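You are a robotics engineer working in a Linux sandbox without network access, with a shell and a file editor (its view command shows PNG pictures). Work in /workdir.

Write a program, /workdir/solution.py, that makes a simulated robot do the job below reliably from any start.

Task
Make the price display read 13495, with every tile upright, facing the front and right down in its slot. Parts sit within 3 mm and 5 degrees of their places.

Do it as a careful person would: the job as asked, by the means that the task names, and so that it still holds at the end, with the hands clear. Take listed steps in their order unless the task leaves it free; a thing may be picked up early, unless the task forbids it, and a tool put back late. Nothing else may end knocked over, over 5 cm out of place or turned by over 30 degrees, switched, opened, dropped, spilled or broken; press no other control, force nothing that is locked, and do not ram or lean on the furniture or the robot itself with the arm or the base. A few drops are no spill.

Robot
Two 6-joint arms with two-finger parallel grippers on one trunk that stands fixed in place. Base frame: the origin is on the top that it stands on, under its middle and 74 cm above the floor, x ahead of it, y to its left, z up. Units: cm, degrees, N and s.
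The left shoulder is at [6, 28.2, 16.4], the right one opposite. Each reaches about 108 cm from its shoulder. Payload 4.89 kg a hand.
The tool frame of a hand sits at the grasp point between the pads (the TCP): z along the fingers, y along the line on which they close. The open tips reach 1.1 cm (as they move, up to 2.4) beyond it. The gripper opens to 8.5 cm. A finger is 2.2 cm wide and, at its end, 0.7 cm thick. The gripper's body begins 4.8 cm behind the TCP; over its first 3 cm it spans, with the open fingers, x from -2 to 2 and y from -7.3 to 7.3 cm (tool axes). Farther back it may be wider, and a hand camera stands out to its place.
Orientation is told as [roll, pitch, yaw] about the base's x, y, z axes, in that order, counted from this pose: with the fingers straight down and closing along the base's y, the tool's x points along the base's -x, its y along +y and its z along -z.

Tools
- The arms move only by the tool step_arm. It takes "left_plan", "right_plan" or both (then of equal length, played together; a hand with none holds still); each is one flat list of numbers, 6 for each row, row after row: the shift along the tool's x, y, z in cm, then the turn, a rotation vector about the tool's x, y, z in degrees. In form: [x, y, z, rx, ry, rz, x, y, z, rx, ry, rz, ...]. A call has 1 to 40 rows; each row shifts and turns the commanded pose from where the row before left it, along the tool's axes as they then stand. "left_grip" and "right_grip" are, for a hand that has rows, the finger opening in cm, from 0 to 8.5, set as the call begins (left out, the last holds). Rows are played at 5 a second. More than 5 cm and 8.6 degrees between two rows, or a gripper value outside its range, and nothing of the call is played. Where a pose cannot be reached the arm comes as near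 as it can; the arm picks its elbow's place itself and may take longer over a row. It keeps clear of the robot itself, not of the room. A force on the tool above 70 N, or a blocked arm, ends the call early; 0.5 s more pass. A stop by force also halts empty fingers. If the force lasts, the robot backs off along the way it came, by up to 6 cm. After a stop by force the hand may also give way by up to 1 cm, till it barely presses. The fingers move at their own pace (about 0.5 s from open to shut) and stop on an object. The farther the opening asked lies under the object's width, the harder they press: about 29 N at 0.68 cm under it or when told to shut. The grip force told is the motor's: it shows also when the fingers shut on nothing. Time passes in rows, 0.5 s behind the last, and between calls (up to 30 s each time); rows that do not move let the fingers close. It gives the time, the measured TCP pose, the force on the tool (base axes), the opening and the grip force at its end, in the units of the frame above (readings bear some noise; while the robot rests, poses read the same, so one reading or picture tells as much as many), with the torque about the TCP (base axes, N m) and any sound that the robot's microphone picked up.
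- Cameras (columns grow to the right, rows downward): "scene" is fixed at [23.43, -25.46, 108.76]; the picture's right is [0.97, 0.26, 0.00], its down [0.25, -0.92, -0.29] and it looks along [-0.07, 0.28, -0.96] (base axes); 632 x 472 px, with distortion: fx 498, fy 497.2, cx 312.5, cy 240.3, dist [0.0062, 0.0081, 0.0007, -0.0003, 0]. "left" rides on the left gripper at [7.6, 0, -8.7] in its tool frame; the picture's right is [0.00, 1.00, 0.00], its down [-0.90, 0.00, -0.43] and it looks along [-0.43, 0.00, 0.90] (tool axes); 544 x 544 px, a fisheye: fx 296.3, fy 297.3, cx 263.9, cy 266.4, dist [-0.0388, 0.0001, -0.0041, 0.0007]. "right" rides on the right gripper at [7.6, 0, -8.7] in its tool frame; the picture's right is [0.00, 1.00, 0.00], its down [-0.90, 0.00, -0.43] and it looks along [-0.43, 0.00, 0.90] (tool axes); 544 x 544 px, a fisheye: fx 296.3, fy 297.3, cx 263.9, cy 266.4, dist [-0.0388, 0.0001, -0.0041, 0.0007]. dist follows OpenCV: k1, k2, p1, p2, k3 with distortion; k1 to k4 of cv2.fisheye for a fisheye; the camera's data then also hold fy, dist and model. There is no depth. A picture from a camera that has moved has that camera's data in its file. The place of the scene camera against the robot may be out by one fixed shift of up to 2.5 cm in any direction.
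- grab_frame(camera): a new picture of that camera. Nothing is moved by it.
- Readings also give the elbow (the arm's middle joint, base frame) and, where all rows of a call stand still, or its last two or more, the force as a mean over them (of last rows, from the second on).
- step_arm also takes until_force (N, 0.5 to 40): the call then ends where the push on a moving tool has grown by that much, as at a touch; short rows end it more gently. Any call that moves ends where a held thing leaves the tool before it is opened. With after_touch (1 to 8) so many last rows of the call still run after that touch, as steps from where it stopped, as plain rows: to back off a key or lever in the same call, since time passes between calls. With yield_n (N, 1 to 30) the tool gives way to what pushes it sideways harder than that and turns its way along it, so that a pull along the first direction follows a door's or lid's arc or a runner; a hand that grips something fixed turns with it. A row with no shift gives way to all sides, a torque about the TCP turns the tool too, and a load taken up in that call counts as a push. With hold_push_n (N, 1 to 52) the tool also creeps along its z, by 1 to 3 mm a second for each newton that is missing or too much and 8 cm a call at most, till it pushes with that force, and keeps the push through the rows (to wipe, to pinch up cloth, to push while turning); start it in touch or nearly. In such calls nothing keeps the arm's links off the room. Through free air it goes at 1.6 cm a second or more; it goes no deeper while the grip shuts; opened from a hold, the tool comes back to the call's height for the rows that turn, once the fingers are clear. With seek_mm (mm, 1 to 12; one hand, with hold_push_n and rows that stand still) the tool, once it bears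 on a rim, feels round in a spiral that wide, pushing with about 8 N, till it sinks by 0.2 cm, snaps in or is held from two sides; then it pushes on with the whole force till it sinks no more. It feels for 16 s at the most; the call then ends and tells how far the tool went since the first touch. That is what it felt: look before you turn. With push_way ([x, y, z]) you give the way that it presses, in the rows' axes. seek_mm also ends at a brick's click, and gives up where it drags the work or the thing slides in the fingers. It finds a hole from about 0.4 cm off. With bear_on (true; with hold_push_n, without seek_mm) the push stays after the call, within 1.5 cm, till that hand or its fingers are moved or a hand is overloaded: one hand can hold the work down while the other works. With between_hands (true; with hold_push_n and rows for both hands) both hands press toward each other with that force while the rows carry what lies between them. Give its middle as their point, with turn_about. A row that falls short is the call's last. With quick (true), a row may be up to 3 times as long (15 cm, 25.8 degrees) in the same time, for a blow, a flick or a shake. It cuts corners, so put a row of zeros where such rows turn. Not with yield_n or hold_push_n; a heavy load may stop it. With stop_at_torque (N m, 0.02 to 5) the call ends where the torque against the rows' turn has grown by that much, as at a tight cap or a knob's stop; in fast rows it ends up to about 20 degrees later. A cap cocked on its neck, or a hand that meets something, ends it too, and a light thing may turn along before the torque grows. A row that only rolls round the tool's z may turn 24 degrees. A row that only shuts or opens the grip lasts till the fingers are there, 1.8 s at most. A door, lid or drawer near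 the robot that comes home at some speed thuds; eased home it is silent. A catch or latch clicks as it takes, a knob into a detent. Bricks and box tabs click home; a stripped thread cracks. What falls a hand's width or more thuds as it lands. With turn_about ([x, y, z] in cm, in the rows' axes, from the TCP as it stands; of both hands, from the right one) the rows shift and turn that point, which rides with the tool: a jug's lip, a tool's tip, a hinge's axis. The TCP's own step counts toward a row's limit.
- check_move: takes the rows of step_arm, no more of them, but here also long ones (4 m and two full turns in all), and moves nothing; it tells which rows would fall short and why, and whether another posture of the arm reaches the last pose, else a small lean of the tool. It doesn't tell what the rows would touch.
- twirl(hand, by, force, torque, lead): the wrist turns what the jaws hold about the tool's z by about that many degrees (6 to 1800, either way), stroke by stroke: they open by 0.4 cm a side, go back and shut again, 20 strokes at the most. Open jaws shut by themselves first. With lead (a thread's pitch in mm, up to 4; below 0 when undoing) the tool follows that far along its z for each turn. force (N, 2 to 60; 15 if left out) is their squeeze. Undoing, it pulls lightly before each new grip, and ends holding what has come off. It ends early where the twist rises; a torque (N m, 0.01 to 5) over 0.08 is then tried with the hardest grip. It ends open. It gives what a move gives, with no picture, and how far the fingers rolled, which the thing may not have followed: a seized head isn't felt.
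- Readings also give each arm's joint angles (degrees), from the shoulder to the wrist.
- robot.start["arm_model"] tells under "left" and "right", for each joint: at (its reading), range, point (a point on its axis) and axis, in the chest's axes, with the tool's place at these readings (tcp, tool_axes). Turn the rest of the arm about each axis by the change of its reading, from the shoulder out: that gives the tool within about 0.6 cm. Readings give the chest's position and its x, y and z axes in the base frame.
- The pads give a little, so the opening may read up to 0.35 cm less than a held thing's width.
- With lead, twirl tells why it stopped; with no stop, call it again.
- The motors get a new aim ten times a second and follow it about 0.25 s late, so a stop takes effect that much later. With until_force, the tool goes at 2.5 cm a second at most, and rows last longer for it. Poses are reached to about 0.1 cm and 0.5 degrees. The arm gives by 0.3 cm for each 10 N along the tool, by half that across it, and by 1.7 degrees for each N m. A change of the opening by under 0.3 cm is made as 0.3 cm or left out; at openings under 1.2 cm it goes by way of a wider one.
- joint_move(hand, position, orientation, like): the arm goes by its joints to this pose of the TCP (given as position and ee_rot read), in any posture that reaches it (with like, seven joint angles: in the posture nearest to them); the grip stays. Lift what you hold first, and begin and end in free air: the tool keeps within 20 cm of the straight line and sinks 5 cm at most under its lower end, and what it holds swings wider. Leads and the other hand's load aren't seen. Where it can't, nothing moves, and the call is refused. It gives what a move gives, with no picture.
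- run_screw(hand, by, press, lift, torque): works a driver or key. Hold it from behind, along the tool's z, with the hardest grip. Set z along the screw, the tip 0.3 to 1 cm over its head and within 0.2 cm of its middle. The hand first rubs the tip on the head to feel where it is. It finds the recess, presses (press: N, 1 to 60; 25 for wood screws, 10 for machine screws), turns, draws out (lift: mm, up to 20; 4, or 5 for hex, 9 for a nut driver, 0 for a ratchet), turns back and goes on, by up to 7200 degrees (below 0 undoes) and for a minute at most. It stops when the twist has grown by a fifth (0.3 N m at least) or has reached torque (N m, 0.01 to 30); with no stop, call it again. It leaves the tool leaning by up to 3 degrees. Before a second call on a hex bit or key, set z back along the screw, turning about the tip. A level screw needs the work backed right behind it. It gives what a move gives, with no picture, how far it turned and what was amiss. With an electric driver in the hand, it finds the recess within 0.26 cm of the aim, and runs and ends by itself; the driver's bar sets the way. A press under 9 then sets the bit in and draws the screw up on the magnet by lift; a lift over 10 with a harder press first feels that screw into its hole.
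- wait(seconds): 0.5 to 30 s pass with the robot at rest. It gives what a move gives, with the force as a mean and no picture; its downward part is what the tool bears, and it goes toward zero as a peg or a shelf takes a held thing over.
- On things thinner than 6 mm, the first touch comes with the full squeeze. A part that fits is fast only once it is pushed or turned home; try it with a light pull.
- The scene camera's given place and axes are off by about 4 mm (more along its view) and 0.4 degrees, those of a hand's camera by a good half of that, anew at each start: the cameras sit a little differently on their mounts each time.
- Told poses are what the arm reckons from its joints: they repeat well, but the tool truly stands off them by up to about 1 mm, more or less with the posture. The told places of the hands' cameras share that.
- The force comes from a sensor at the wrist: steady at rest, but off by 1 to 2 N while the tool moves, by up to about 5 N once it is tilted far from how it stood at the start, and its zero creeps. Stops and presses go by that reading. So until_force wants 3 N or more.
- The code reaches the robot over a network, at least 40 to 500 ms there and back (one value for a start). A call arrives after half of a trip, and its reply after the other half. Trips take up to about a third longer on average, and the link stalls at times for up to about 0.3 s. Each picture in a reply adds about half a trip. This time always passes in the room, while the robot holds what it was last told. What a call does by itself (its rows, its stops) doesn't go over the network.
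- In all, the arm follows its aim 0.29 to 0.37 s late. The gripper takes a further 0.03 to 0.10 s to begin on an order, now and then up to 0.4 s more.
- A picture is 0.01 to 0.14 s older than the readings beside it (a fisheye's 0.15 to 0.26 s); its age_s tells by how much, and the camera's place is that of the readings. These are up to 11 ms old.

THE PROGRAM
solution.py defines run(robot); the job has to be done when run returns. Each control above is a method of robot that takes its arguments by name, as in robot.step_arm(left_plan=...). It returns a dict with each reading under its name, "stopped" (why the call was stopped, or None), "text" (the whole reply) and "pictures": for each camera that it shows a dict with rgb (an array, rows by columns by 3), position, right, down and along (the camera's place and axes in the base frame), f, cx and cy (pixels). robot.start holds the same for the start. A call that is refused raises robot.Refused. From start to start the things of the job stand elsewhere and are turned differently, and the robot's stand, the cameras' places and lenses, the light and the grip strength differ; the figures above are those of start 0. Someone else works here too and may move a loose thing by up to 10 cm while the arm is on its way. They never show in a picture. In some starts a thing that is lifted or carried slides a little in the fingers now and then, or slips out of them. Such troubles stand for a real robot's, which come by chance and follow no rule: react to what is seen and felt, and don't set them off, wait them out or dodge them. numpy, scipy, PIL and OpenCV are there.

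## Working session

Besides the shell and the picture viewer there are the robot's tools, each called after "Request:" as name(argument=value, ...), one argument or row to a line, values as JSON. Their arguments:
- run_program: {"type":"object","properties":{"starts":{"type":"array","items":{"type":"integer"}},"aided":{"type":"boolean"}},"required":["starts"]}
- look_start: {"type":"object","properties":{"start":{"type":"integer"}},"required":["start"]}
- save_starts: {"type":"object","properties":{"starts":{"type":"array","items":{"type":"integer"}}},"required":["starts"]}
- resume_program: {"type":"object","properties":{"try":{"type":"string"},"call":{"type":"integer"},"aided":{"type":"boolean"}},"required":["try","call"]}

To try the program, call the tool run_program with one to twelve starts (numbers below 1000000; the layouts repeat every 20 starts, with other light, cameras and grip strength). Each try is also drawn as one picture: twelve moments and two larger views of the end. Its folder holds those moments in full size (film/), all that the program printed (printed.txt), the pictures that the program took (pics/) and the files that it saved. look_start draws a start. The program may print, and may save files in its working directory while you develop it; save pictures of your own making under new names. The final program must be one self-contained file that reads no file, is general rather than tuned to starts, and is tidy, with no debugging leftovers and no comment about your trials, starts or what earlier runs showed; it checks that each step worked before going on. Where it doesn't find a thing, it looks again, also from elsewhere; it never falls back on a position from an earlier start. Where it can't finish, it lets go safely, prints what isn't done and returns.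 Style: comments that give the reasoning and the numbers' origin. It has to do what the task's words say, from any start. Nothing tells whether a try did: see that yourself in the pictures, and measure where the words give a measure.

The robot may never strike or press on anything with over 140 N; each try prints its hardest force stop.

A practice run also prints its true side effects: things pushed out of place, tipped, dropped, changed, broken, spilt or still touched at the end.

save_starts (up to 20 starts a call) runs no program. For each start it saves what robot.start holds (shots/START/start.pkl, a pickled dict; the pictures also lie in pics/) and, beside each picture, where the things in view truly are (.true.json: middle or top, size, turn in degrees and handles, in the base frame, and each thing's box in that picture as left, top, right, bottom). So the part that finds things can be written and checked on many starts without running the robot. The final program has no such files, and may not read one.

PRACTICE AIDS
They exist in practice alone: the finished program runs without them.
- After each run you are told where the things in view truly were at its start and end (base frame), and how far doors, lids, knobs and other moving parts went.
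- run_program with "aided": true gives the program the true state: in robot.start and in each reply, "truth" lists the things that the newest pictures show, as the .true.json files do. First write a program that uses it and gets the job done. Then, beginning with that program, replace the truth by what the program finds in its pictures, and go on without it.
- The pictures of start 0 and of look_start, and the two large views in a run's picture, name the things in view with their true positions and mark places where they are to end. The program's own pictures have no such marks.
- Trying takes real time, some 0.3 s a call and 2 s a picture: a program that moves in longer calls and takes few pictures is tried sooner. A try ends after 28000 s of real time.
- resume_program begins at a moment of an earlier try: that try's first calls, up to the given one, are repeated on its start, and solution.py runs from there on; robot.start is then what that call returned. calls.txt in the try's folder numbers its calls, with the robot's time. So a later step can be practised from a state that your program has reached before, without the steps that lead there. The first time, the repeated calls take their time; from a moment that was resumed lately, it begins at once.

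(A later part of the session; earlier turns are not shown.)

Request:
run_program(
  starts=[110,111,112,113,114,115,116,117,118,119,120,121],
)

```text
start 110: the program ran to its end; ended at 308 s after 137 calls; force stops 0; side effects: none; picture: runs/028_start110/film.png
truly, at the start (base frame, cm): price display middle [17.2, 8.1, 6.2], turned 96.0 degrees; digit one tile middle [28.8, 19.7, 5.8], turned 90.0 degrees; digit three tile middle [29.2, 42.2, 5.8], turned 90.0 degrees; digit four tile middle [29.2, -7.3, 5.8], turned 90.0 degrees; digit nine tile middle [29.2, -22.3, 5.8], turned 90.0 degrees; digit five tile middle [28.8, 34.7, 5.8], turned 90.0 degrees; digit seven tile middle [28.8, 0.3, 5.8], turned 90.0 degrees; digit two tile middle [29.2, -14.8, 5.8], turned 90.0 degrees; digit eight tile middle [28.8, 27.2, 5.8], turned 90.0 degrees
truly, at the end (base frame, cm): price display middle [17.2, 8.1, 6.2], turned 96.0 degrees; digit one tile middle [18.4, -1.8, 10.0], turned 96.0 degrees; digit three tile middle [17.8, 4.4, 10.0], turned 96.0 degrees; digit four tile middle [17.1, 10.8, 10.0], turned 96.0 degrees; digit nine tile middle [16.6, 17.0, 10.0], turned 96.0 degrees; digit five tile middle [15.9, 23.3, 10.0], turned 96.0 degrees
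Done.

start 111: the program ran to its end; ended at 473 s after 201 calls; force stops 0; side effects: none; picture: runs/028_start111/film.png
truly, at the start (base frame, cm): price display middle [22.1, 16.6, 6.2], turned 93.0 degrees; digit one tile middle [38.8, 24.7, 5.8], turned 90.0 degrees; digit three tile middle [39.2, 47.2, 5.8], turned 90.0 degrees; digit four tile middle [39.2, -2.3, 5.8], turned 90.0 degrees; digit nine tile middle [39.2, -17.3, 5.8], turned 90.0 degrees; digit five tile middle [38.8, 39.7, 5.8], turned 90.0 degrees; digit seven tile middle [38.8, 5.3, 5.8], turned 90.0 degrees; digit two tile middle [39.2, -9.8, 5.8], turned 90.0 degrees; digit eight tile middle [38.8, 32.2, 5.8], turned 90.0 degrees
truly, at the end (base frame, cm): price display middle [22.2, 16.6, 6.2], turned 93.0 degrees; digit one tile middle [23.1, 6.6, 10.0], turned 93.0 degrees; digit three tile middle [22.7, 12.9, 10.0], turned 93.0 degrees; digit four tile middle [22.4, 19.1, 10.0], turned 93.0 degrees; digit nine tile middle [21.9, 25.4, 10.0], turned 93.0 degrees; digit five tile middle [21.6, 31.8, 10.0], turned 93.0 degrees
Setback: the tile slipped out of the fingers
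Done.

start 112: the program ran to its end; ended at 301 s after 122 calls; force stops 0; side effects: none; picture: runs/028_start112/film.png
truly, at the start (base frame, cm): price display middle [26.2, 7.1, 6.2], turned 75.0 degrees; digit one tile middle [43.8, 14.7, 5.8], turned 90.0 degrees; digit three tile middle [44.2, 37.2, 5.8], turned 90.0 degrees; digit four tile middle [44.2, -12.3, 5.8], turned 90.0 degrees; digit nine tile middle [44.2, -27.3, 5.8], turned 90.0 degrees; digit five tile middle [43.8, 29.7, 5.8], turned 90.0 degrees; digit seven tile middle [43.8, -4.7, 5.8], turned 90.0 degrees; digit two tile middle [44.2, -19.8, 5.8], turned 90.0 degrees; digit eight tile middle [43.8, 22.2, 5.8], turned 90.0 degrees
truly, at the end (base frame, cm): price display middle [26.2, 7.1, 6.2], turned 75.0 degrees; digit one tile middle [23.9, -2.6, 10.0], turned 75.0 degrees; digit three tile middle [25.4, 3.5, 10.0], turned 75.0 degrees; digit four tile middle [27.2, 9.6, 10.0], turned 75.0 degrees; digit nine tile middle [28.8, 15.6, 10.0], turned 75.0 degrees; digit five tile middle [30.4, 21.8, 10.0], turned 75.0 degrees
Done.

start 113: the program ran to its end; ended at 280 s after 123 calls; force stops 0; side effects: none; picture: runs/028_start113/film.png
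truly, at the start (base frame, cm): price display middle [13.2, -3.4, 6.2], turned 88.0 degrees; digit one tile middle [23.8, 9.7, 5.8], turned 90.0 degrees; digit three tile middle [24.2, 32.2, 5.8], turned 90.0 degrees; digit four tile middle [24.2, -17.3, 5.8], turned 90.0 degrees; digit nine tile middle [24.2, -32.3, 5.8], turned 90.0 degrees; digit five tile middle [23.8, 24.7, 5.8], turned 90.0 degrees; digit two tile middle [24.2, -24.8, 5.8], turned 90.0 degrees; digit seven tile middle [23.8, -9.7, 5.8], turned 90.0 degrees; digit eight tile middle [23.8, 17.2, 5.8], turned 90.0 degrees
truly, at the end (base frame, cm): price display middle [13.2, -3.4, 6.2], turned 88.0 degrees; digit one tile middle [13.1, -13.4, 10.0], turned 88.0 degrees; digit three tile middle [13.2, -7.2, 10.0], turned 88.0 degrees; digit four tile middle [13.6, -0.8, 10.0], turned 88.0 degrees; digit nine tile middle [13.8, 5.5, 10.0], turned 88.0 degrees; digit five tile middle [14.0, 11.8, 10.0], turned 88.0 degrees
Done.

start 114: the program ran to its end; ended at 307 s after 123 calls; force stops 0; side effects: none; picture: runs/028_start114/film.png
truly, at the start (base frame, cm): price display middle [19.7, 5.7, 6.2], turned 88.0 degrees; digit one tile middle [33.8, 19.7, 5.8], turned 90.0 degrees; digit three tile middle [34.2, 42.2, 5.8], turned 90.0 degrees; digit four tile middle [34.2, -7.3, 5.8], turned 90.0 degrees; digit nine tile middle [34.2, -22.3, 5.8], turned 90.0 degrees; digit five tile middle [33.8, 34.7, 5.8], turned 90.0 degrees; digit two tile middle [34.2, -14.8, 5.8], turned 90.0 degrees; digit seven tile middle [33.8, 0.3, 5.8], turned 90.0 degrees; digit eight tile middle [33.8, 27.2, 5.8], turned 90.0 degrees
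truly, at the end (base frame, cm): price display middle [19.7, 5.7, 6.2], turned 88.0 degrees; digit one tile middle [19.6, -4.3, 10.0], turned 88.0 degrees; digit three tile middle [19.8, 2.0, 10.0], turned 88.0 degrees; digit four tile middle [20.0, 8.3, 10.0], turned 88.0 degrees; digit nine tile middle [20.2, 14.6, 10.0], turned 88.0 degrees; digit five tile middle [20.4, 20.9, 10.0], turned 88.0 degrees
Done.

start 115: the program ran to its end; ended at 314 s after 135 calls; force stops 0; side effects: none; picture: runs/028_start115/film.png
truly, at the start (base frame, cm): price display middle [22.5, 6.3, 6.2], turned 83.0 degrees; digit one tile middle [33.8, 14.8, 5.8], turned 90.0 degrees; digit three tile middle [34.2, 37.3, 5.8], turned 90.0 degrees; digit four tile middle [34.2, -12.2, 5.8], turned 90.0 degrees; digit nine tile middle [34.2, -27.2, 5.8], turned 90.0 degrees; digit five tile middle [33.8, 29.8, 5.8], turned 90.0 degrees; digit two tile middle [34.2, -19.7, 5.8], turned 90.0 degrees; digit seven tile middle [33.8, -4.7, 5.8], turned 90.0 degrees; digit eight tile middle [33.8, 22.3, 5.8], turned 90.0 degrees
truly, at the end (base frame, cm): price display middle [22.5, 6.3, 6.2], turned 83.0 degrees; digit one tile middle [21.5, -3.7, 10.0], turned 83.0 degrees; digit three tile middle [22.3, 2.6, 10.0], turned 83.0 degrees; digit four tile middle [23.1, 8.8, 10.0], turned 83.0 degrees; digit nine tile middle [23.8, 15.1, 10.0], turned 83.0 degrees; digit five tile middle [24.5, 21.4, 10.0], turned 83.0 degrees
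Setback: the tile slipped out of the fingers
Done.

start 116: the program ran to its end; ended at 330 s after 122 calls; force stops 0; side effects: none; picture: runs/028_start116/film.png
truly, at the start (base frame, cm): price display middle [30.9, 4.4, 6.2], turned 83.0 degrees; digit one tile middle [43.8, 14.7, 5.8], turned 90.0 degrees; digit three tile middle [44.2, 37.2, 5.8], turned 90.0 degrees; digit four tile middle [44.2, -12.3, 5.8], turned 90.0 degrees; digit nine tile middle [44.2, -27.3, 5.8], turned 90.0 degrees; digit five tile middle [43.8, 29.7, 5.8], turned 90.0 degrees; digit two tile middle [44.2, -19.8, 5.8], turned 90.0 degrees; digit seven tile middle [43.8, -4.7, 5.8], turned 90.0 degrees; digit eight tile middle [43.8, 22.2, 5.8], turned 90.0 degrees
truly, at the end (base frame, cm): price display middle [30.9, 4.4, 6.2], turned 83.0 degrees; digit one tile middle [30.0, -5.6, 10.0], turned 83.0 degrees; digit three tile middle [30.7, 0.7, 10.0], turned 83.0 degrees; digit four tile middle [31.5, 7.0, 10.0], turned 83.0 degrees; digit nine tile middle [32.2, 13.3, 10.0], turned 83.0 degrees; digit five tile middle [32.9, 19.5, 10.0], turned 83.0 degrees
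Done.

start 117: the program ran to its end; ended at 276 s after 119 calls; force stops 0; side effects: none; picture: runs/028_start117/film.png
truly, at the start (base frame, cm): price display middle [27.6, 4.0, 6.2], turned 81.0 degrees; digit one tile middle [43.8, 14.7, 5.8], turned 90.0 degrees; digit three tile middle [44.2, 37.2, 5.8], turned 90.0 degrees; digit four tile middle [44.2, -12.3, 5.8], turned 90.0 degrees; digit nine tile middle [44.2, -27.3, 5.8], turned 90.0 degrees; digit five tile middle [43.8, 29.7, 5.8], turned 90.0 degrees; digit eight tile middle [43.8, 22.2, 5.8], turned 90.0 degrees; digit two tile middle [44.2, -19.8, 5.8], turned 90.0 degrees; digit seven tile middle [43.8, -4.7, 5.8], turned 90.0 degrees
truly, at the end (base frame, cm): price display middle [27.6, 4.0, 6.2], turned 81.0 degrees; digit one tile middle [26.3, -6.0, 10.0], turned 81.0 degrees; digit three tile middle [27.2, 0.3, 10.0], turned 81.0 degrees; digit four tile middle [28.2, 6.5, 10.0], turned 81.0 degrees; digit nine tile middle [29.2, 12.8, 10.0], turned 81.0 degrees; digit five tile middle [30.2, 18.9, 10.0], turned 80.0 degrees
Setback: the tile slipped out of the fingers
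Done.

start 118: the program ran to its end; ended at 288 s after 122 calls; force stops 0; side effects: none; picture: runs/028_start118/film.png
truly, at the start (base frame, cm): price display middle [28.0, 5.6, 6.2], turned 80.0 degrees; digit one tile middle [43.8, 14.7, 5.8], turned 90.0 degrees; digit three tile middle [44.2, 37.2, 5.8], turned 90.0 degrees; digit four tile middle [44.2, -12.3, 5.8], turned 90.0 degrees; digit nine tile middle [44.2, -27.3, 5.8], turned 90.0 degrees; digit five tile middle [43.8, 29.7, 5.8], turned 90.0 degrees; digit eight tile middle [43.8, 22.2, 5.8], turned 90.0 degrees; digit seven tile middle [43.8, -4.7, 5.8], turned 90.0 degrees; digit two tile middle [44.2, -19.8, 5.8], turned 90.0 degrees
truly, at the end (base frame, cm): price display middle [28.0, 5.6, 6.2], turned 80.0 degrees; digit one tile middle [26.5, -4.2, 10.0], turned 80.0 degrees; digit three tile middle [27.6, 1.9, 10.0], turned 80.0 degrees; digit four tile middle [28.7, 8.1, 10.0], turned 80.0 degrees; digit nine tile middle [29.8, 14.4, 10.0], turned 80.0 degrees; digit five tile middle [31.0, 20.6, 10.0], turned 80.0 degrees
Done.

start 119: the program ran to its end; ended at 329 s after 134 calls; force stops 0; side effects: none; picture: runs/028_start119/film.png
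truly, at the start (base frame, cm): price display middle [25.7, 5.7, 6.2], turned 86.0 degrees; digit one tile middle [43.8, 14.7, 5.8], turned 90.0 degrees; digit three tile middle [44.2, 37.2, 5.8], turned 90.0 degrees; digit four tile middle [44.2, -12.3, 5.8], turned 90.0 degrees; digit nine tile middle [44.2, -27.3, 5.8], turned 90.0 degrees; digit five tile middle [43.8, 29.7, 5.8], turned 90.0 degrees; digit two tile middle [44.2, -19.8, 5.8], turned 90.0 degrees; digit eight tile middle [43.8, 22.2, 5.8], turned 90.0 degrees; digit seven tile middle [43.8, -4.7, 5.8], turned 90.0 degrees
truly, at the end (base frame, cm): price display middle [25.7, 5.7, 6.2], turned 86.0 degrees; digit one tile middle [25.2, -4.3, 10.0], turned 86.0 degrees; digit three tile middle [25.7, 2.0, 10.0], turned 86.0 degrees; digit four tile middle [26.2, 8.3, 10.0], turned 86.0 degrees; digit nine tile middle [26.7, 14.6, 10.0], turned 86.0 degrees; digit five tile middle [27.2, 20.9, 10.0], turned 86.0 degrees
Setback: the tile slipped out of the fingers
Done.

start 120: the program ran to its end; ended at 321 s after 124 calls; force stops 0; side effects: none; picture: runs/028_start120/film.png
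truly, at the start (base frame, cm): price display middle [15.5, 3.9, 6.2], turned 98.0 degrees; digit one tile middle [33.8, 14.7, 5.8], turned 90.0 degrees; digit three tile middle [34.2, 37.2, 5.8], turned 90.0 degrees; digit four tile middle [34.2, -12.3, 5.8], turned 90.0 degrees; digit nine tile middle [34.2, -27.3, 5.8], turned 90.0 degrees; digit five tile middle [33.8, 29.7, 5.8], turned 90.0 degrees; digit eight tile middle [33.8, 22.2, 5.8], turned 90.0 degrees; digit two tile middle [34.2, -19.8, 5.8], turned 90.0 degrees; digit seven tile middle [33.8, -4.7, 5.8], turned 90.0 degrees
truly, at the end (base frame, cm): price display middle [15.5, 3.9, 6.2], turned 98.0 degrees; digit one tile middle [17.1, -6.1, 10.0], turned 98.0 degrees; digit three tile middle [16.2, 0.3, 10.0], turned 98.0 degrees; digit four tile middle [15.3, 6.4, 10.0], turned 98.0 degrees; digit nine tile middle [14.5, 12.8, 10.0], turned 98.0 degrees; digit five tile middle [13.5, 18.9, 10.0], turned 98.0 degrees
Done.

start 121: the program ran to its end; ended at 392 s after 150 calls; force stops 0; side effects: none; picture: runs/028_start121/film.png
truly, at the start (base frame, cm): price display middle [23.6, 7.0, 6.2], turned 91.0 degrees; digit one tile middle [33.8, 19.7, 5.8], turned 90.0 degrees; digit three tile middle [34.2, 42.2, 5.8], turned 90.0 degrees; digit four tile middle [34.2, -7.3, 5.8], turned 90.0 degrees; digit nine tile middle [34.2, -22.3, 5.8], turned 90.0 degrees; digit five tile middle [33.8, 34.7, 5.8], turned 90.0 degrees; digit eight tile middle [33.8, 27.2, 5.8], turned 90.0 degrees; digit two tile middle [34.2, -14.8, 5.8], turned 90.0 degrees; digit seven tile middle [33.8, 0.3, 5.8], turned 90.0 degrees
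truly, at the end (base frame, cm): price display middle [23.6, 7.0, 6.2], turned 91.0 degrees; digit one tile middle [24.0, -3.0, 10.0], turned 91.0 degrees; digit three tile middle [23.9, 3.2, 10.0], turned 91.0 degrees; digit four tile middle [23.8, 9.6, 10.0], turned 91.0 degrees; digit nine tile middle [23.6, 16.0, 10.0], turned 91.0 degrees; digit five tile middle [23.4, 22.3, 10.0], turned 91.0 degrees
Setback: the tile slipped out of the fingers
Setback: tile 1 does not stand in its rack
Done.
```

```bash
cd /workdir && md5sum solution.py dev/sol_028.py && wc -l solution.py && ls runs | tail -15 && ls runs/028_start111 && ls runs/028_start111/pics | tail -5 && cat runs/028_start111/printed.txt | tail -30
```

```text
956293423ce55bce1af2d2c04ebdb0b5  solution.py
956293423ce55bce1af2d2c04ebdb0b5  dev/sol_028.py
1448 solution.py
027_start78
027_start79
027_start80
028_start110
028_start111
028_start112
028_start113
028_start114
028_start115
028_start116
028_start117
028_start118
028_start119
028_start120
028_start121
calls.txt
film
film.png
pics
printed.txt
solution.py
227_right.png
230_right.json
230_right.png
237_right.json
237_right.png
Setback: the tile slipped out of the fingers
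Done.
```

View /workdir/runs/028_start111/film.png

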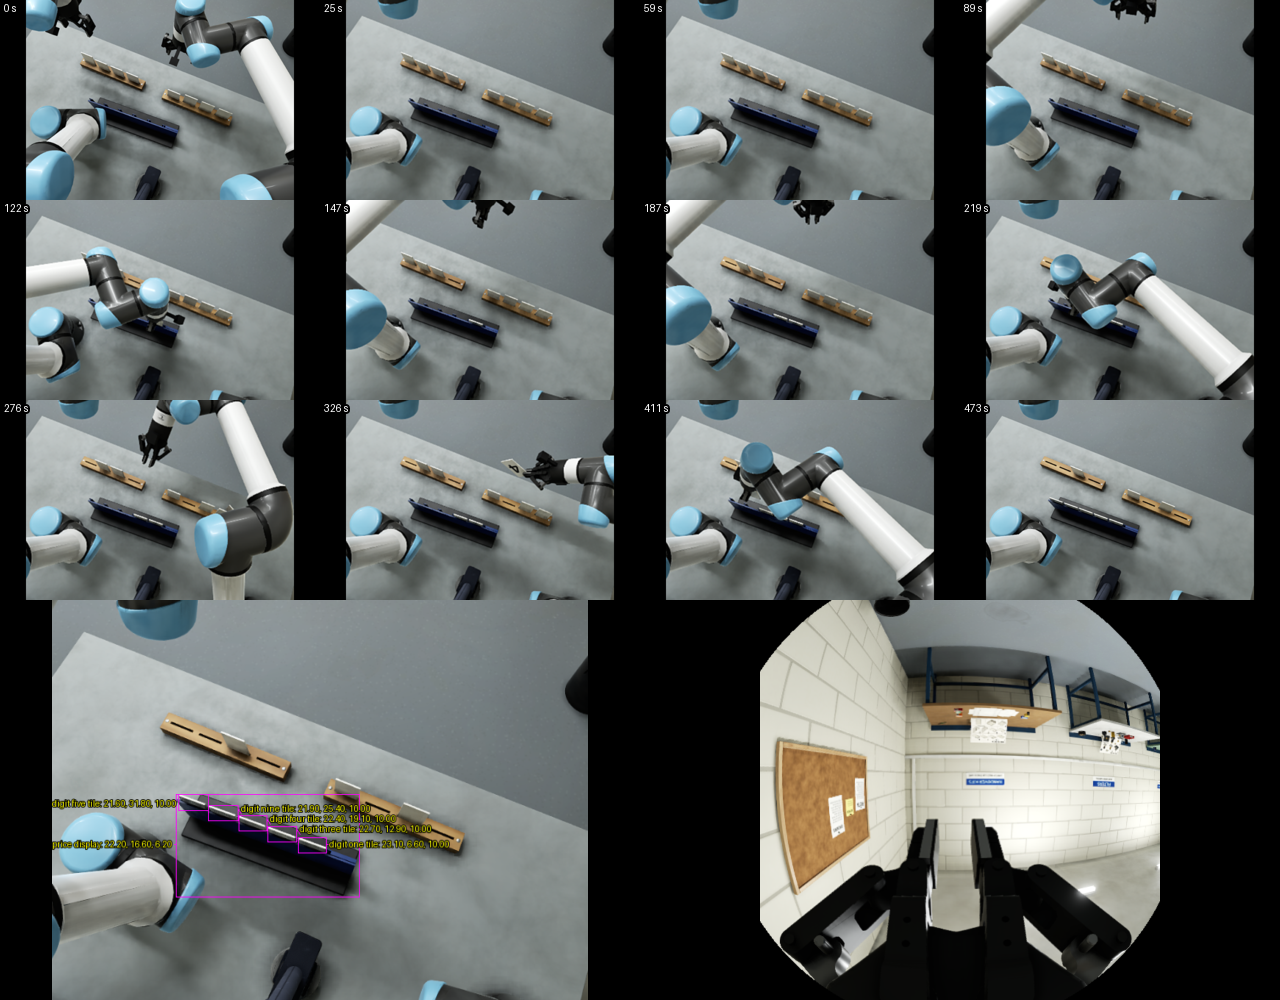

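```bash
cd /workdir && for s in $(seq 110 121); do echo $s $(ls runs/028_start$s/pics/*.png | tail -3 | xargs -n1 basename) '|' $(tr '\n' ';' < runs/028_start$s/printed.txt); done
python3 - <<'E'
import glob, cv2, numpy as np
tiles=[]
for s in range(110,122):
    f=sorted(glob.glob(f'runs/028_start{s}/pics/*.png'))
    f=[x for x in f if 'scene' not in x][-1]
    im=cv2.imread(f)
    im=cv2.resize(im,(420,420))
    cv2.putText(im,str(s),(5,25),cv2.FONT_HERSHEY_SIMPLEX,0.8,(0,255,255),2)
    tiles.append(im)
m=np.vstack([np.hstack(tiles[i*4:i*4+4]) for i in range(3)])
cv2.imwrite('/tmp/final_views.png',m)
E
```

```text
110 155_left.png 159_left.png 167_left.png | Done.;
111 227_right.png 230_right.png 237_right.png | Setback: the tile slipped out of the fingers;Done.;
112 140_right.png 144_right.png 150_right.png | Done.;
113 141_left.png 144_left.png 151_left.png | Done.;
114 141_left.png 144_left.png 151_left.png | Done.;
115 154_left.png 158_left.png 165_left.png | Setback: the tile slipped out of the fingers;Done.;
116 140_right.png 144_right.png 151_right.png | Done.;
117 136_right.png 139_right.png 146_right.png | Setback: the tile slipped out of the fingers;Done.;
118 140_right.png 143_right.png 150_right.png | Done.;
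119 153_right.png 156_right.png 163_right.png | Setback: the tile slipped out of the fingers;Done.;
120 140_left.png 144_left.png 152_left.png | Done.;
121 171_left.png 174_left.png 181_left.png | Setback: the tile slipped out of the fingers;Setback: tile 1 does not stand in its rack;Done.;
```

View /tmp/final_views.png

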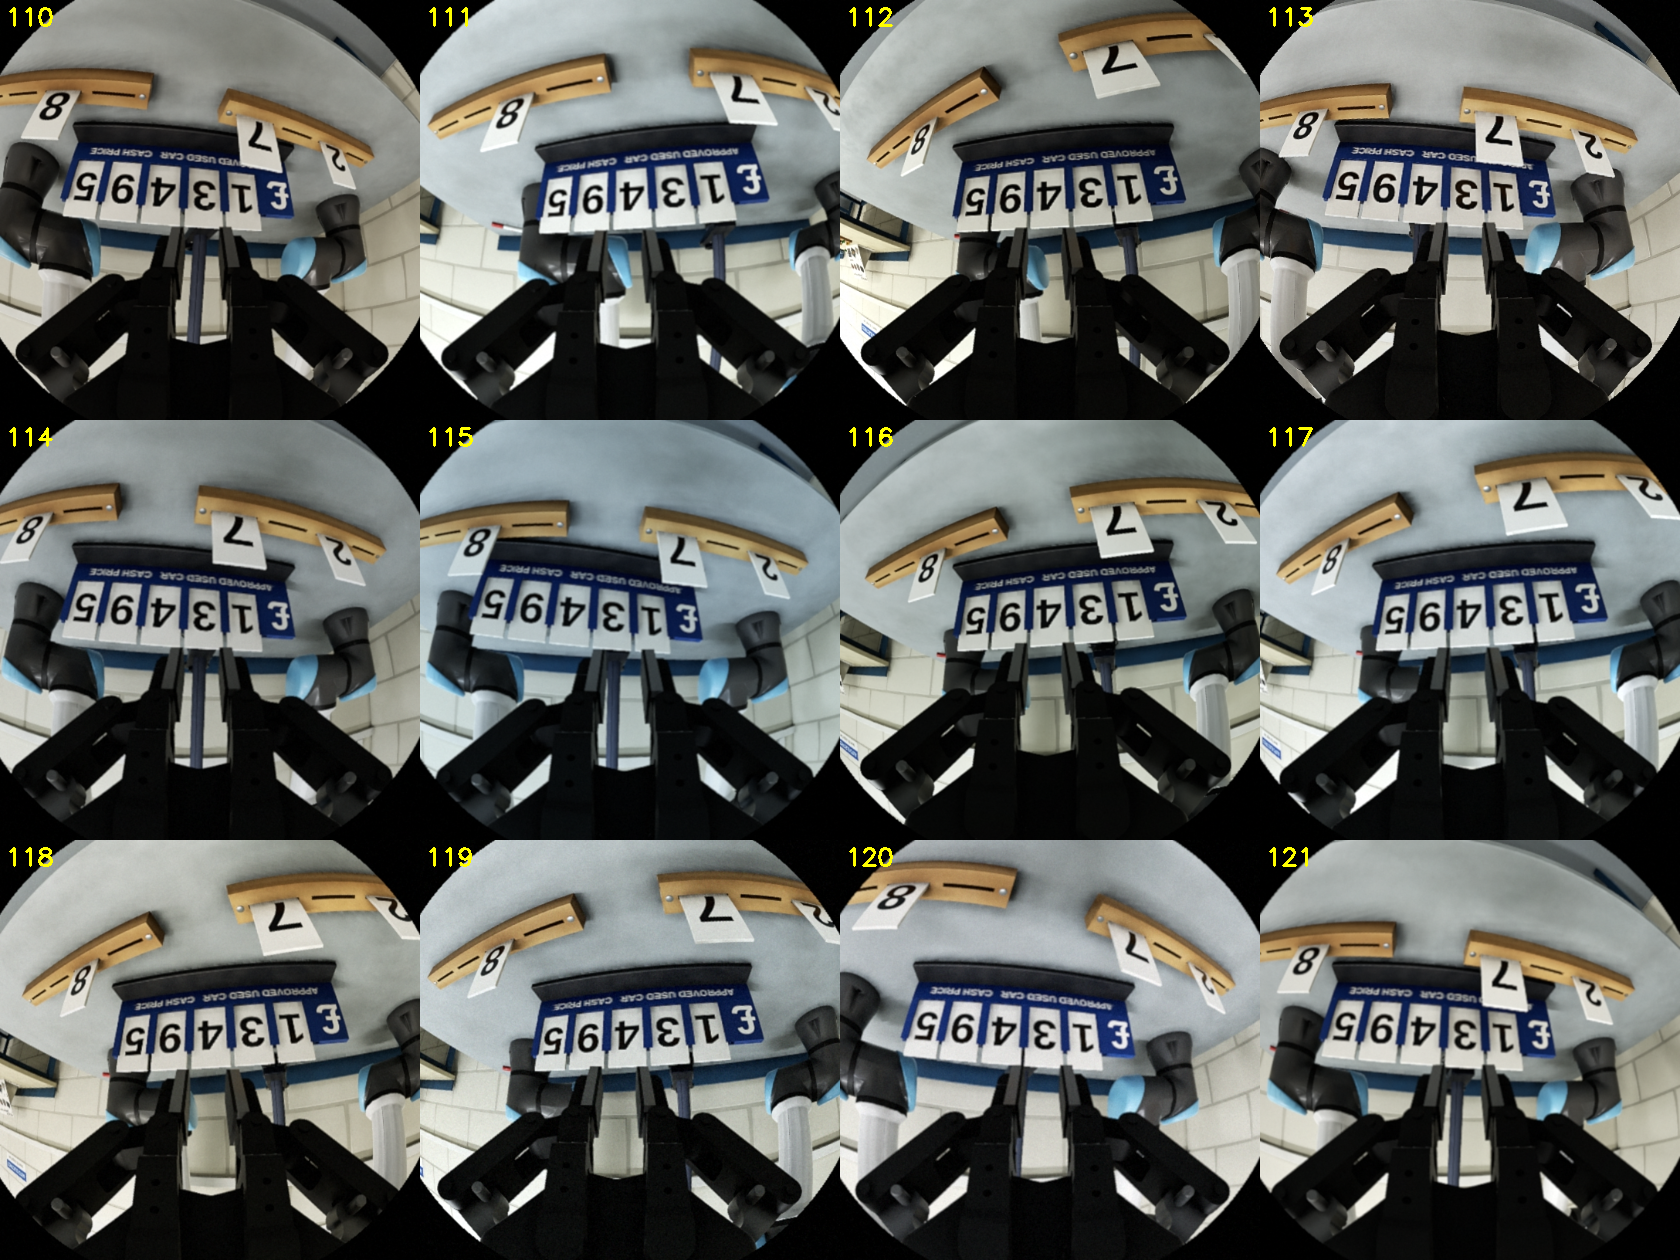

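```bash
cd /workdir && ls runs/028_start121/film; grep -n -i -E "PITCH|SLOT" solution.py | head -20; grep -n "does not stand in its rack" -B14 -A4 solution.py | head -60
python3 - <<'E'
import cv2, numpy as np
t=[]
for s in range(110,122):
    im=cv2.imread(f'runs/028_start{s}/film.png')[720:960,40:600]
    im=cv2.resize(im,None,fx=1.6,fy=1.6,interpolation=cv2.INTER_CUBIC)
    cv2.putText(im,str(s),(5,25),cv2.FONT_HERSHEY_SIMPLEX,0.8,(0,0,255),2)
    t.append(im)
cv2.imwrite('/tmp/lab_a.png',np.vstack([np.hstack(t[i*2:i*2+2]) for i in range(3)]))
cv2.imwrite('/tmp/lab_b.png',np.vstack([np.hstack(t[6+i*2:6+i*2+2]) for i in range(3)]))
E
```

```text
00_0s.png
01_24s.png
02_49s.png
03_73s.png
04_101s.png
05_125s.png
06_161s.png
07_193s.png
08_229s.png
09_278s.png
10_335s.png
11_392s.png
4:carried over its slot and lowered into it under a force limit. The display is read after every tile, and the next
25:FIRST_SLOT, SLOT_PITCH = -9.95, 6.3     # middles of the slots, to the right of the display's middle
26:FLOOR_Z, MOUTH_Z = 5.0, 12.4            # floor and mouth of a slot
410:    """The display at (x, y, yaw): its foot, back plate, lower strip, currency field and the slots' dividers."""
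413:    dividers = FIRST_SLOT + SLOT_PITCH * (np.arange(5) + 0.5)
641:# over a slot's mouth, its foot is within 1 cm of the floor, to which it sinks by its own weight.
761:        self.heights = {}           # by slot, how far over its floor the right tile stands
772:    def in_slot(self, slot, z, front=0.0, right=0.0):
773:        return self.on_display(HALF_TILE[0] + front, FIRST_SLOT + SLOT_PITCH * slot + right, z)
783:                + [(self.in_slot(slot, FLOOR_Z + HALF_TILE[2]), self.display_axes()) for slot in self.heights])
914:        A slot forgives about 2 mm, and the cameras sit off their told places by as much.
936:    def read_slots(self):
937:        """For the slots that show their digit, upright and to the front: how high the tile stands."""
940:        for slot, digit in enumerate(PRICE):
941:            # From a tile that is down to one that only just stands in the slot's mouth.
942:            middle = self.in_slot(slot, FLOOR_Z + HALF_TILE[2] + 3.3)
948:                heights[slot] = middle[2] - HALF_TILE[2] - FLOOR_Z
952:        heights = self.read_slots()
954:        if any(slot not in heights for slot in self.heights):
956:            heights = self.read_slots()
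956-            heights = self.read_slots()
957-        self.heights = heights
958-
959-    def inspect(self, arm, digit):
960-        """Centre and axes of a racked tile from close by; it may lean a little in its rack."""
961-        view, mount, centre = self.look(arm), self.mounts[arm.side], self.homes[digit]
962-        scores = match_digits(view, mount, centre, np.array([0, 1, 0]), UP, (1.8, 3.6))
963-        best, row, column = np.unravel_index(scores.argmax(), scores.shape)
964-        eye = view.eye(mount)
965-        ray = centre + GRAIN * np.array([0, column - scores.shape[2] // 2, scores.shape[1] // 2 - row]) - eye
966-        centre, axes, score = align_digit(view, mount, digit, behind_face(eye, ray), np.eye(3), [1, 1, 0.02, 2, 1.5, 1])
967-        # A tile that is askew in its own plane is not down in the rack, so its height is not known.
968-        if best != digit or score < 0.85 or abs(axes[1, 2]) > np.radians(4):
969-            self.racked.discard(digit)
970:            raise Setback(f'tile {digit} does not stand in its rack')
971-        return centre, axes
972-
973-    def could_rest(self, centre, axes):
974-        """Whether a tile there is on the bench, on something low or on the display, give or take a guess's 3 cm."""
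```

View /tmp/lab_a.png

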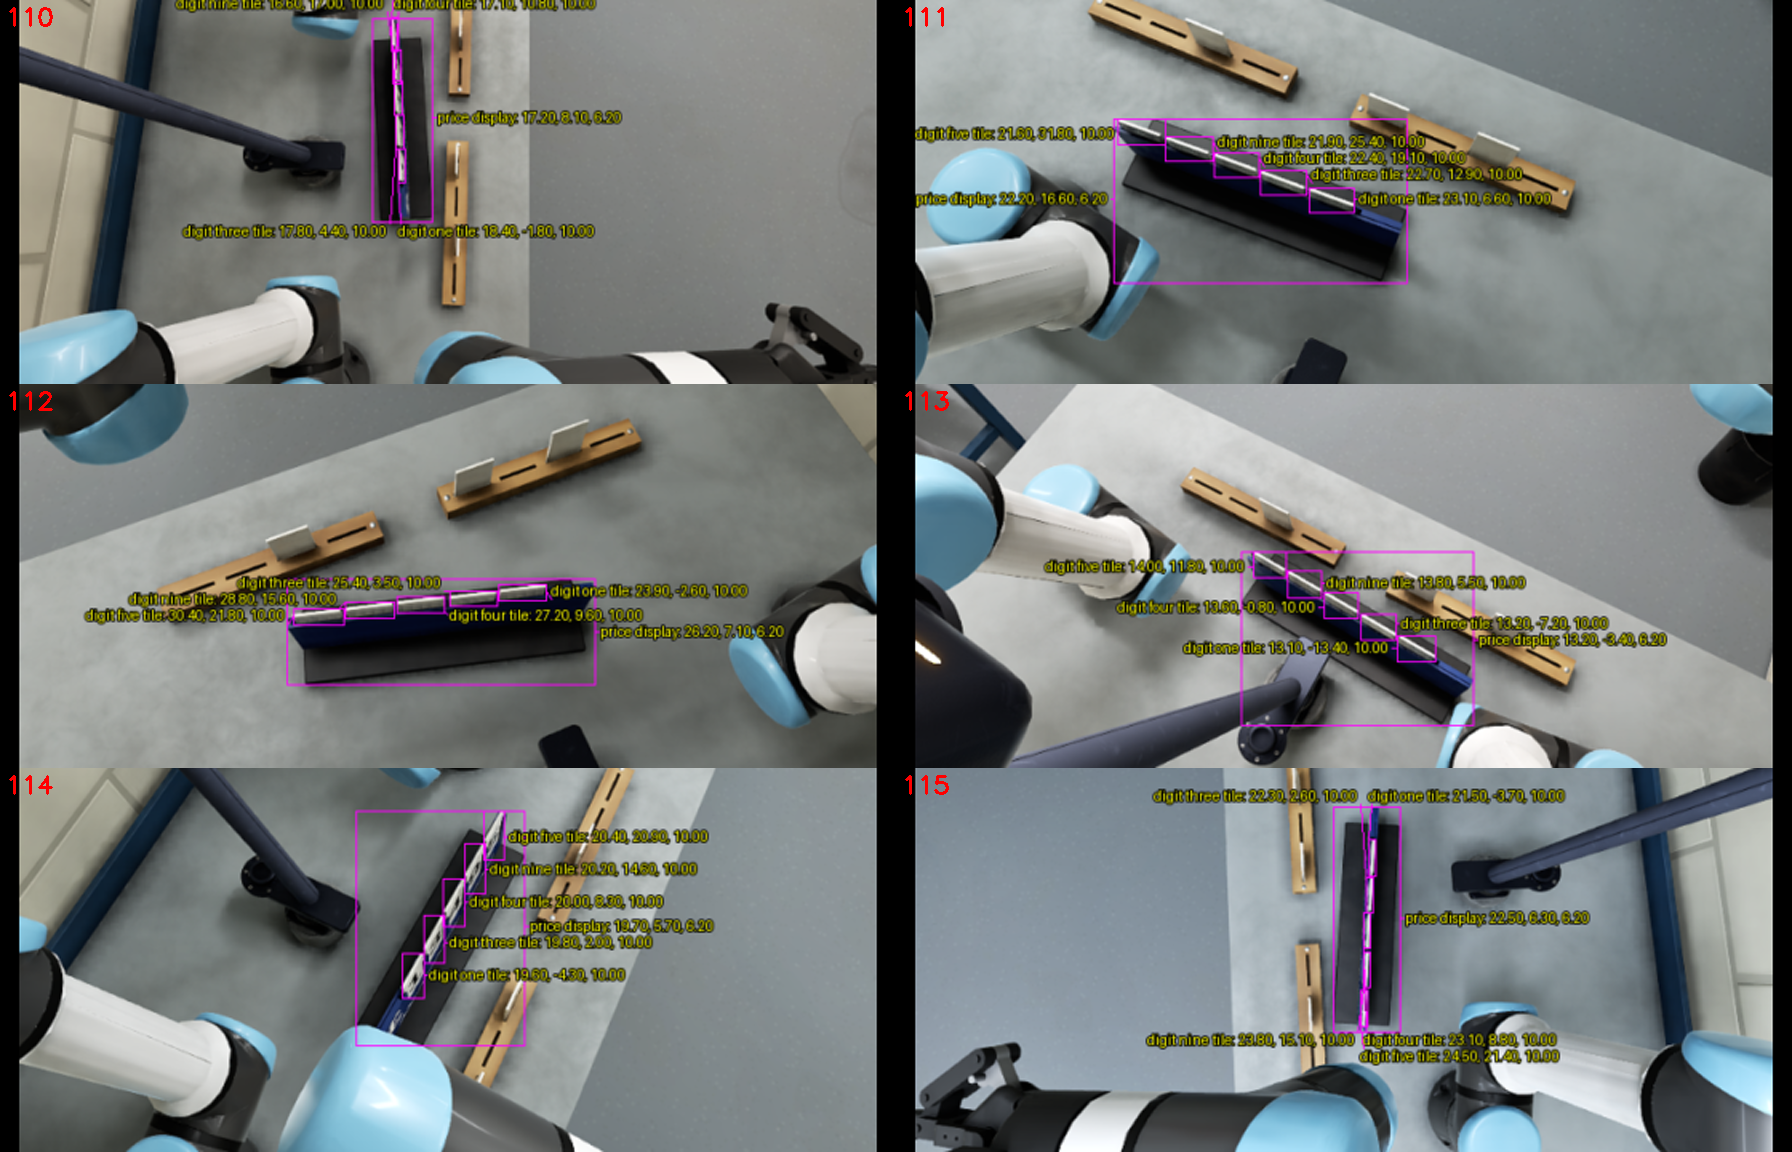

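View /tmp/lab_b.png

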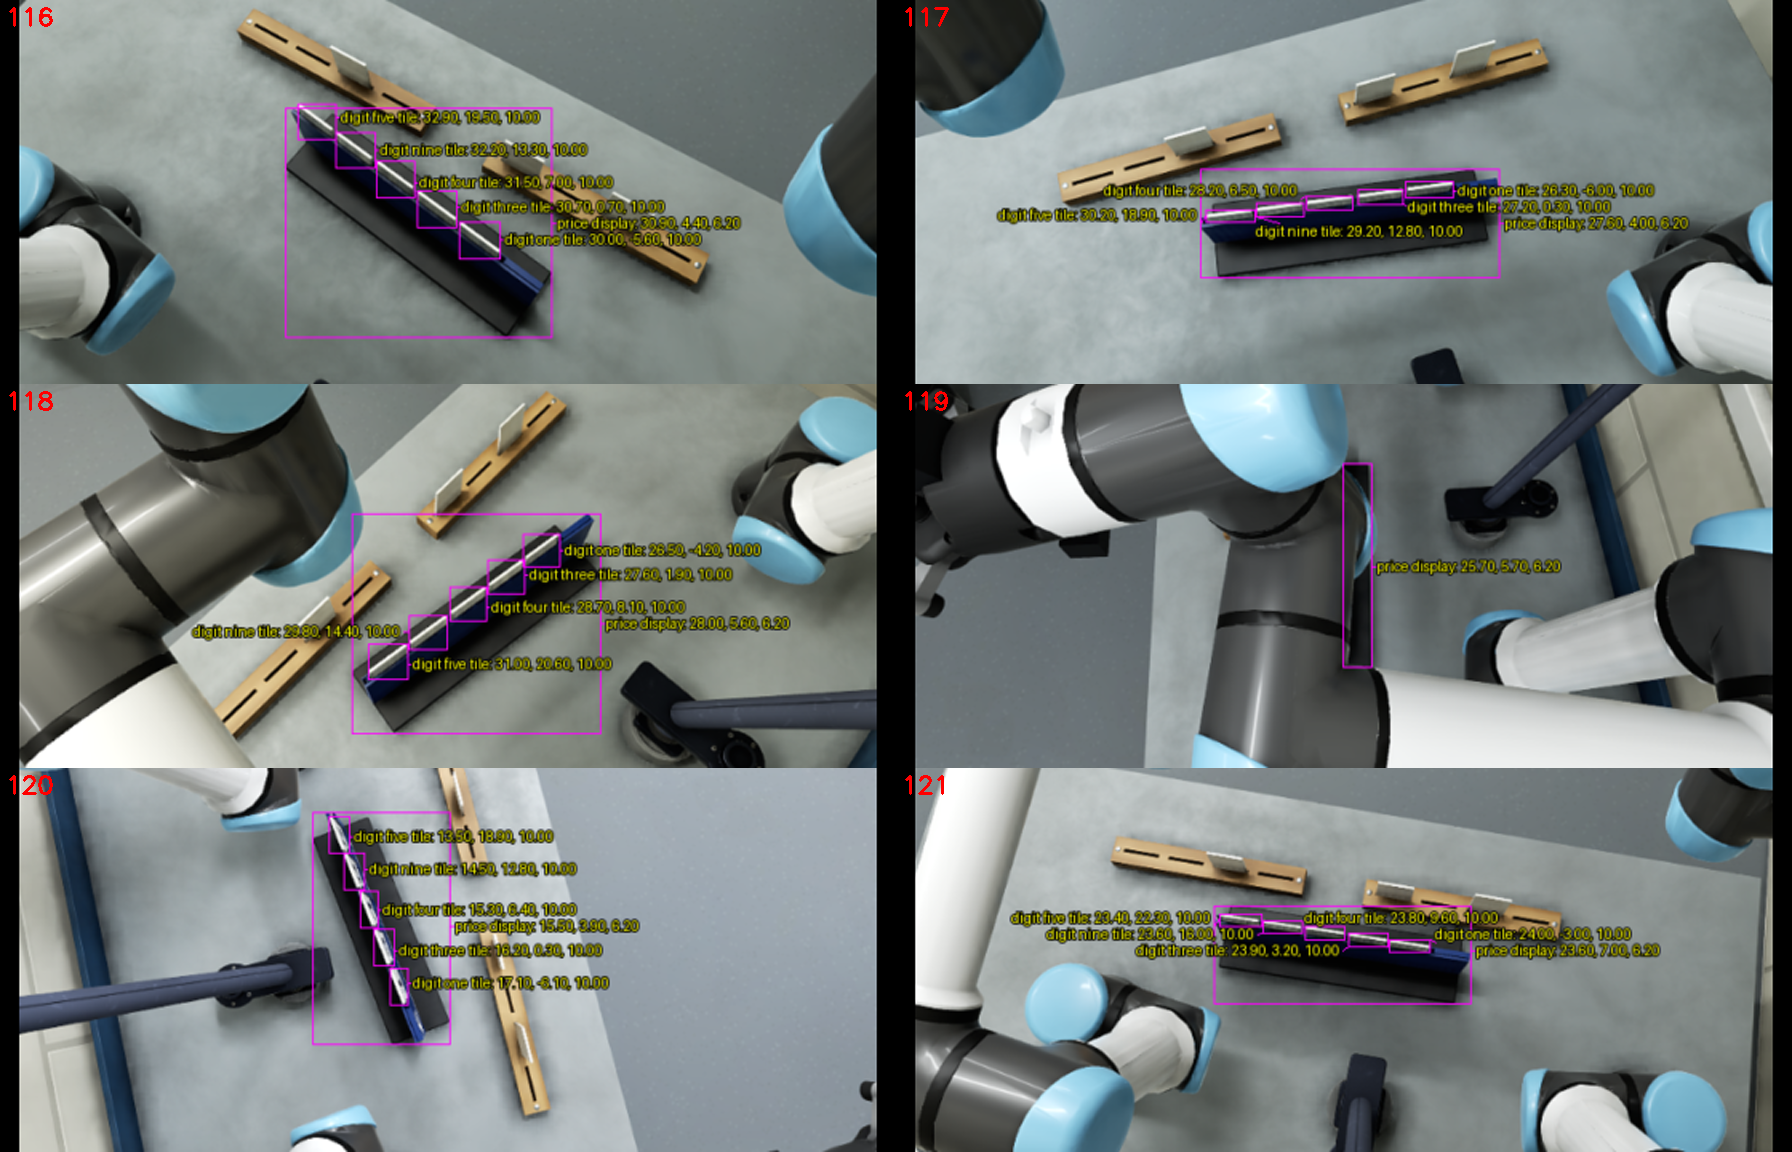

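View /workdir/runs/028_start121/film.png

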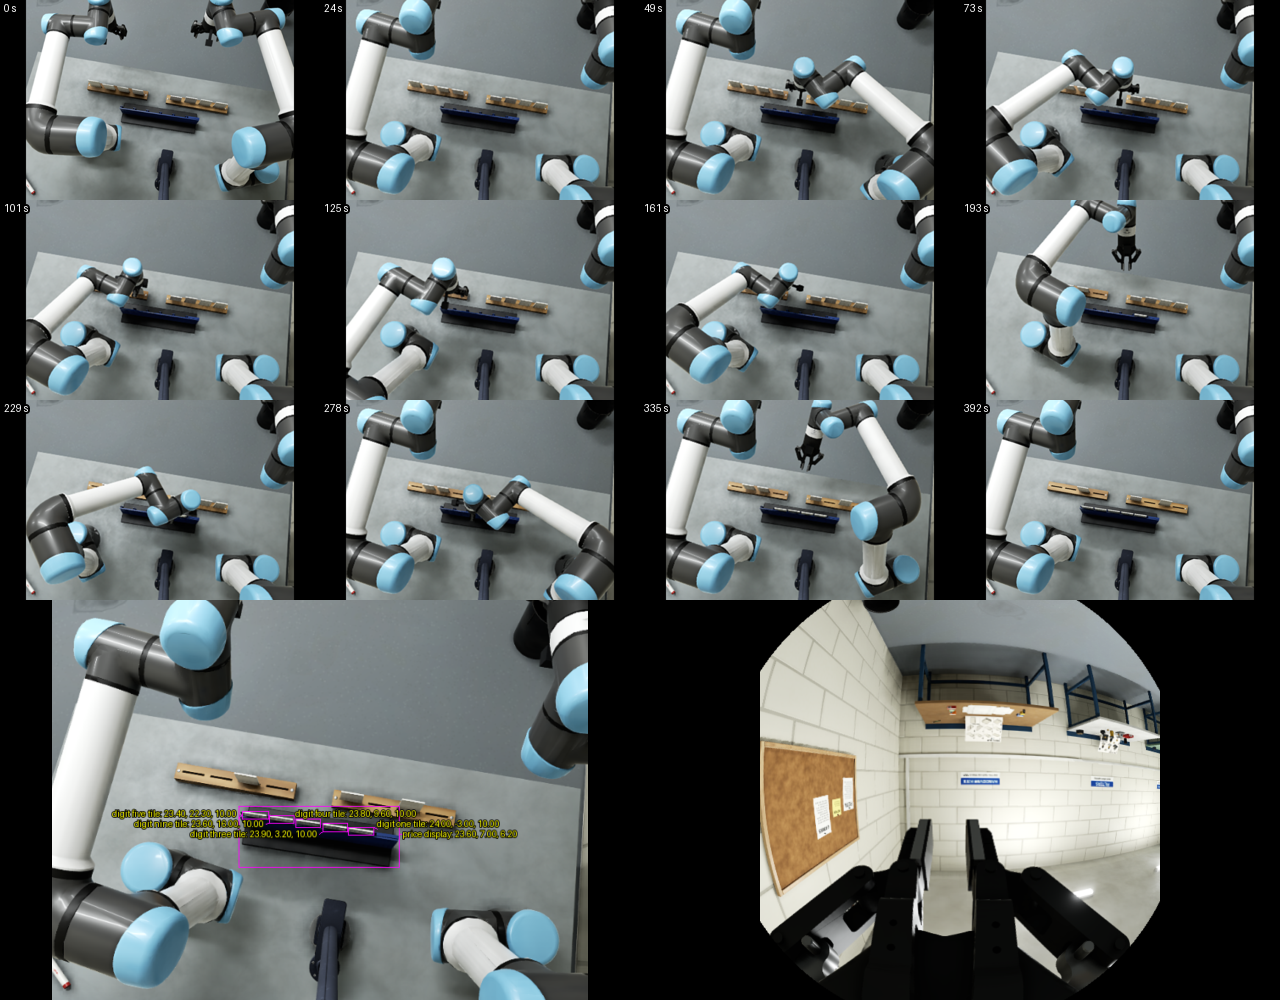

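```bash
python3 - <<'E'
import numpy as np
D={
110:((17.2,8.1),[(18.4,-1.8),(17.8,4.4),(17.1,10.8),(16.6,17.0)]),
111:((22.2,16.6),[(23.1,6.6),(22.7,12.9),(22.4,19.1),(21.9,25.4),(21.6,31.8)]),
112:((26.2,7.1),[(23.9,-2.6),(25.4,3.5),(27.2,9.6),(28.8,15.6),(30.4,21.8)]),
113:((13.2,-3.4),[(13.1,-13.4),(13.2,-7.2),(13.6,-0.8),(13.8,5.5),(14.0,11.8)]),
114:((19.7,5.7),[(19.6,-4.3),(19.8,2.0),(20.0,8.3),(20.2,14.6),(20.4,20.9)]),
115:((22.5,6.3),[(21.5,-3.7),(22.3,2.6),(23.1,8.8),(23.8,15.1),(24.5,21.4)]),
116:((30.9,4.4),[(30.0,-5.6),(30.7,0.7),(31.5,7.0),(32.2,13.3),(32.9,19.5)]),
117:((27.6,4.0),[(26.3,-6.0),(27.2,0.3),(28.2,6.5),(29.2,12.8),(30.2,18.9)]),
118:((28.0,5.6),[(26.5,-4.2),(27.6,1.9),(28.7,8.1),(29.8,14.4),(31.0,20.6)]),
120:((15.5,3.9),[(17.1,-6.1),(16.2,0.3),(15.3,6.4),(14.5,12.8),(13.5,18.9)]),
121:((23.6,7.0),[(24.0,-3.0),(23.9,3.2),(23.8,9.6),(23.6,16.0),(23.4,22.3)]),
}
for s,(c,t) in D.items():
    t=np.array(t)-c
    u=np.linalg.svd(t-t.mean(0))[2][0]; u*=np.sign(u[1]); n=np.array([u[1],-u[0]])
    a=t@u-(-9.95+6.3*np.arange(len(t))); f=t@n-0.2
    print(s,'max error mm',round(10*np.hypot(a,f).max(),1))
E
```

```text
110 max error mm 1.0
111 max error mm 2.2
112 max error mm 1.2
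113 max error mm 1.6
114 max error mm 0.5
115 max error mm 1.4
116 max error mm 1.1
117 max error mm 1.5
118 max error mm 1.0
120 max error mm 1.8
121 max error mm 1.6
```

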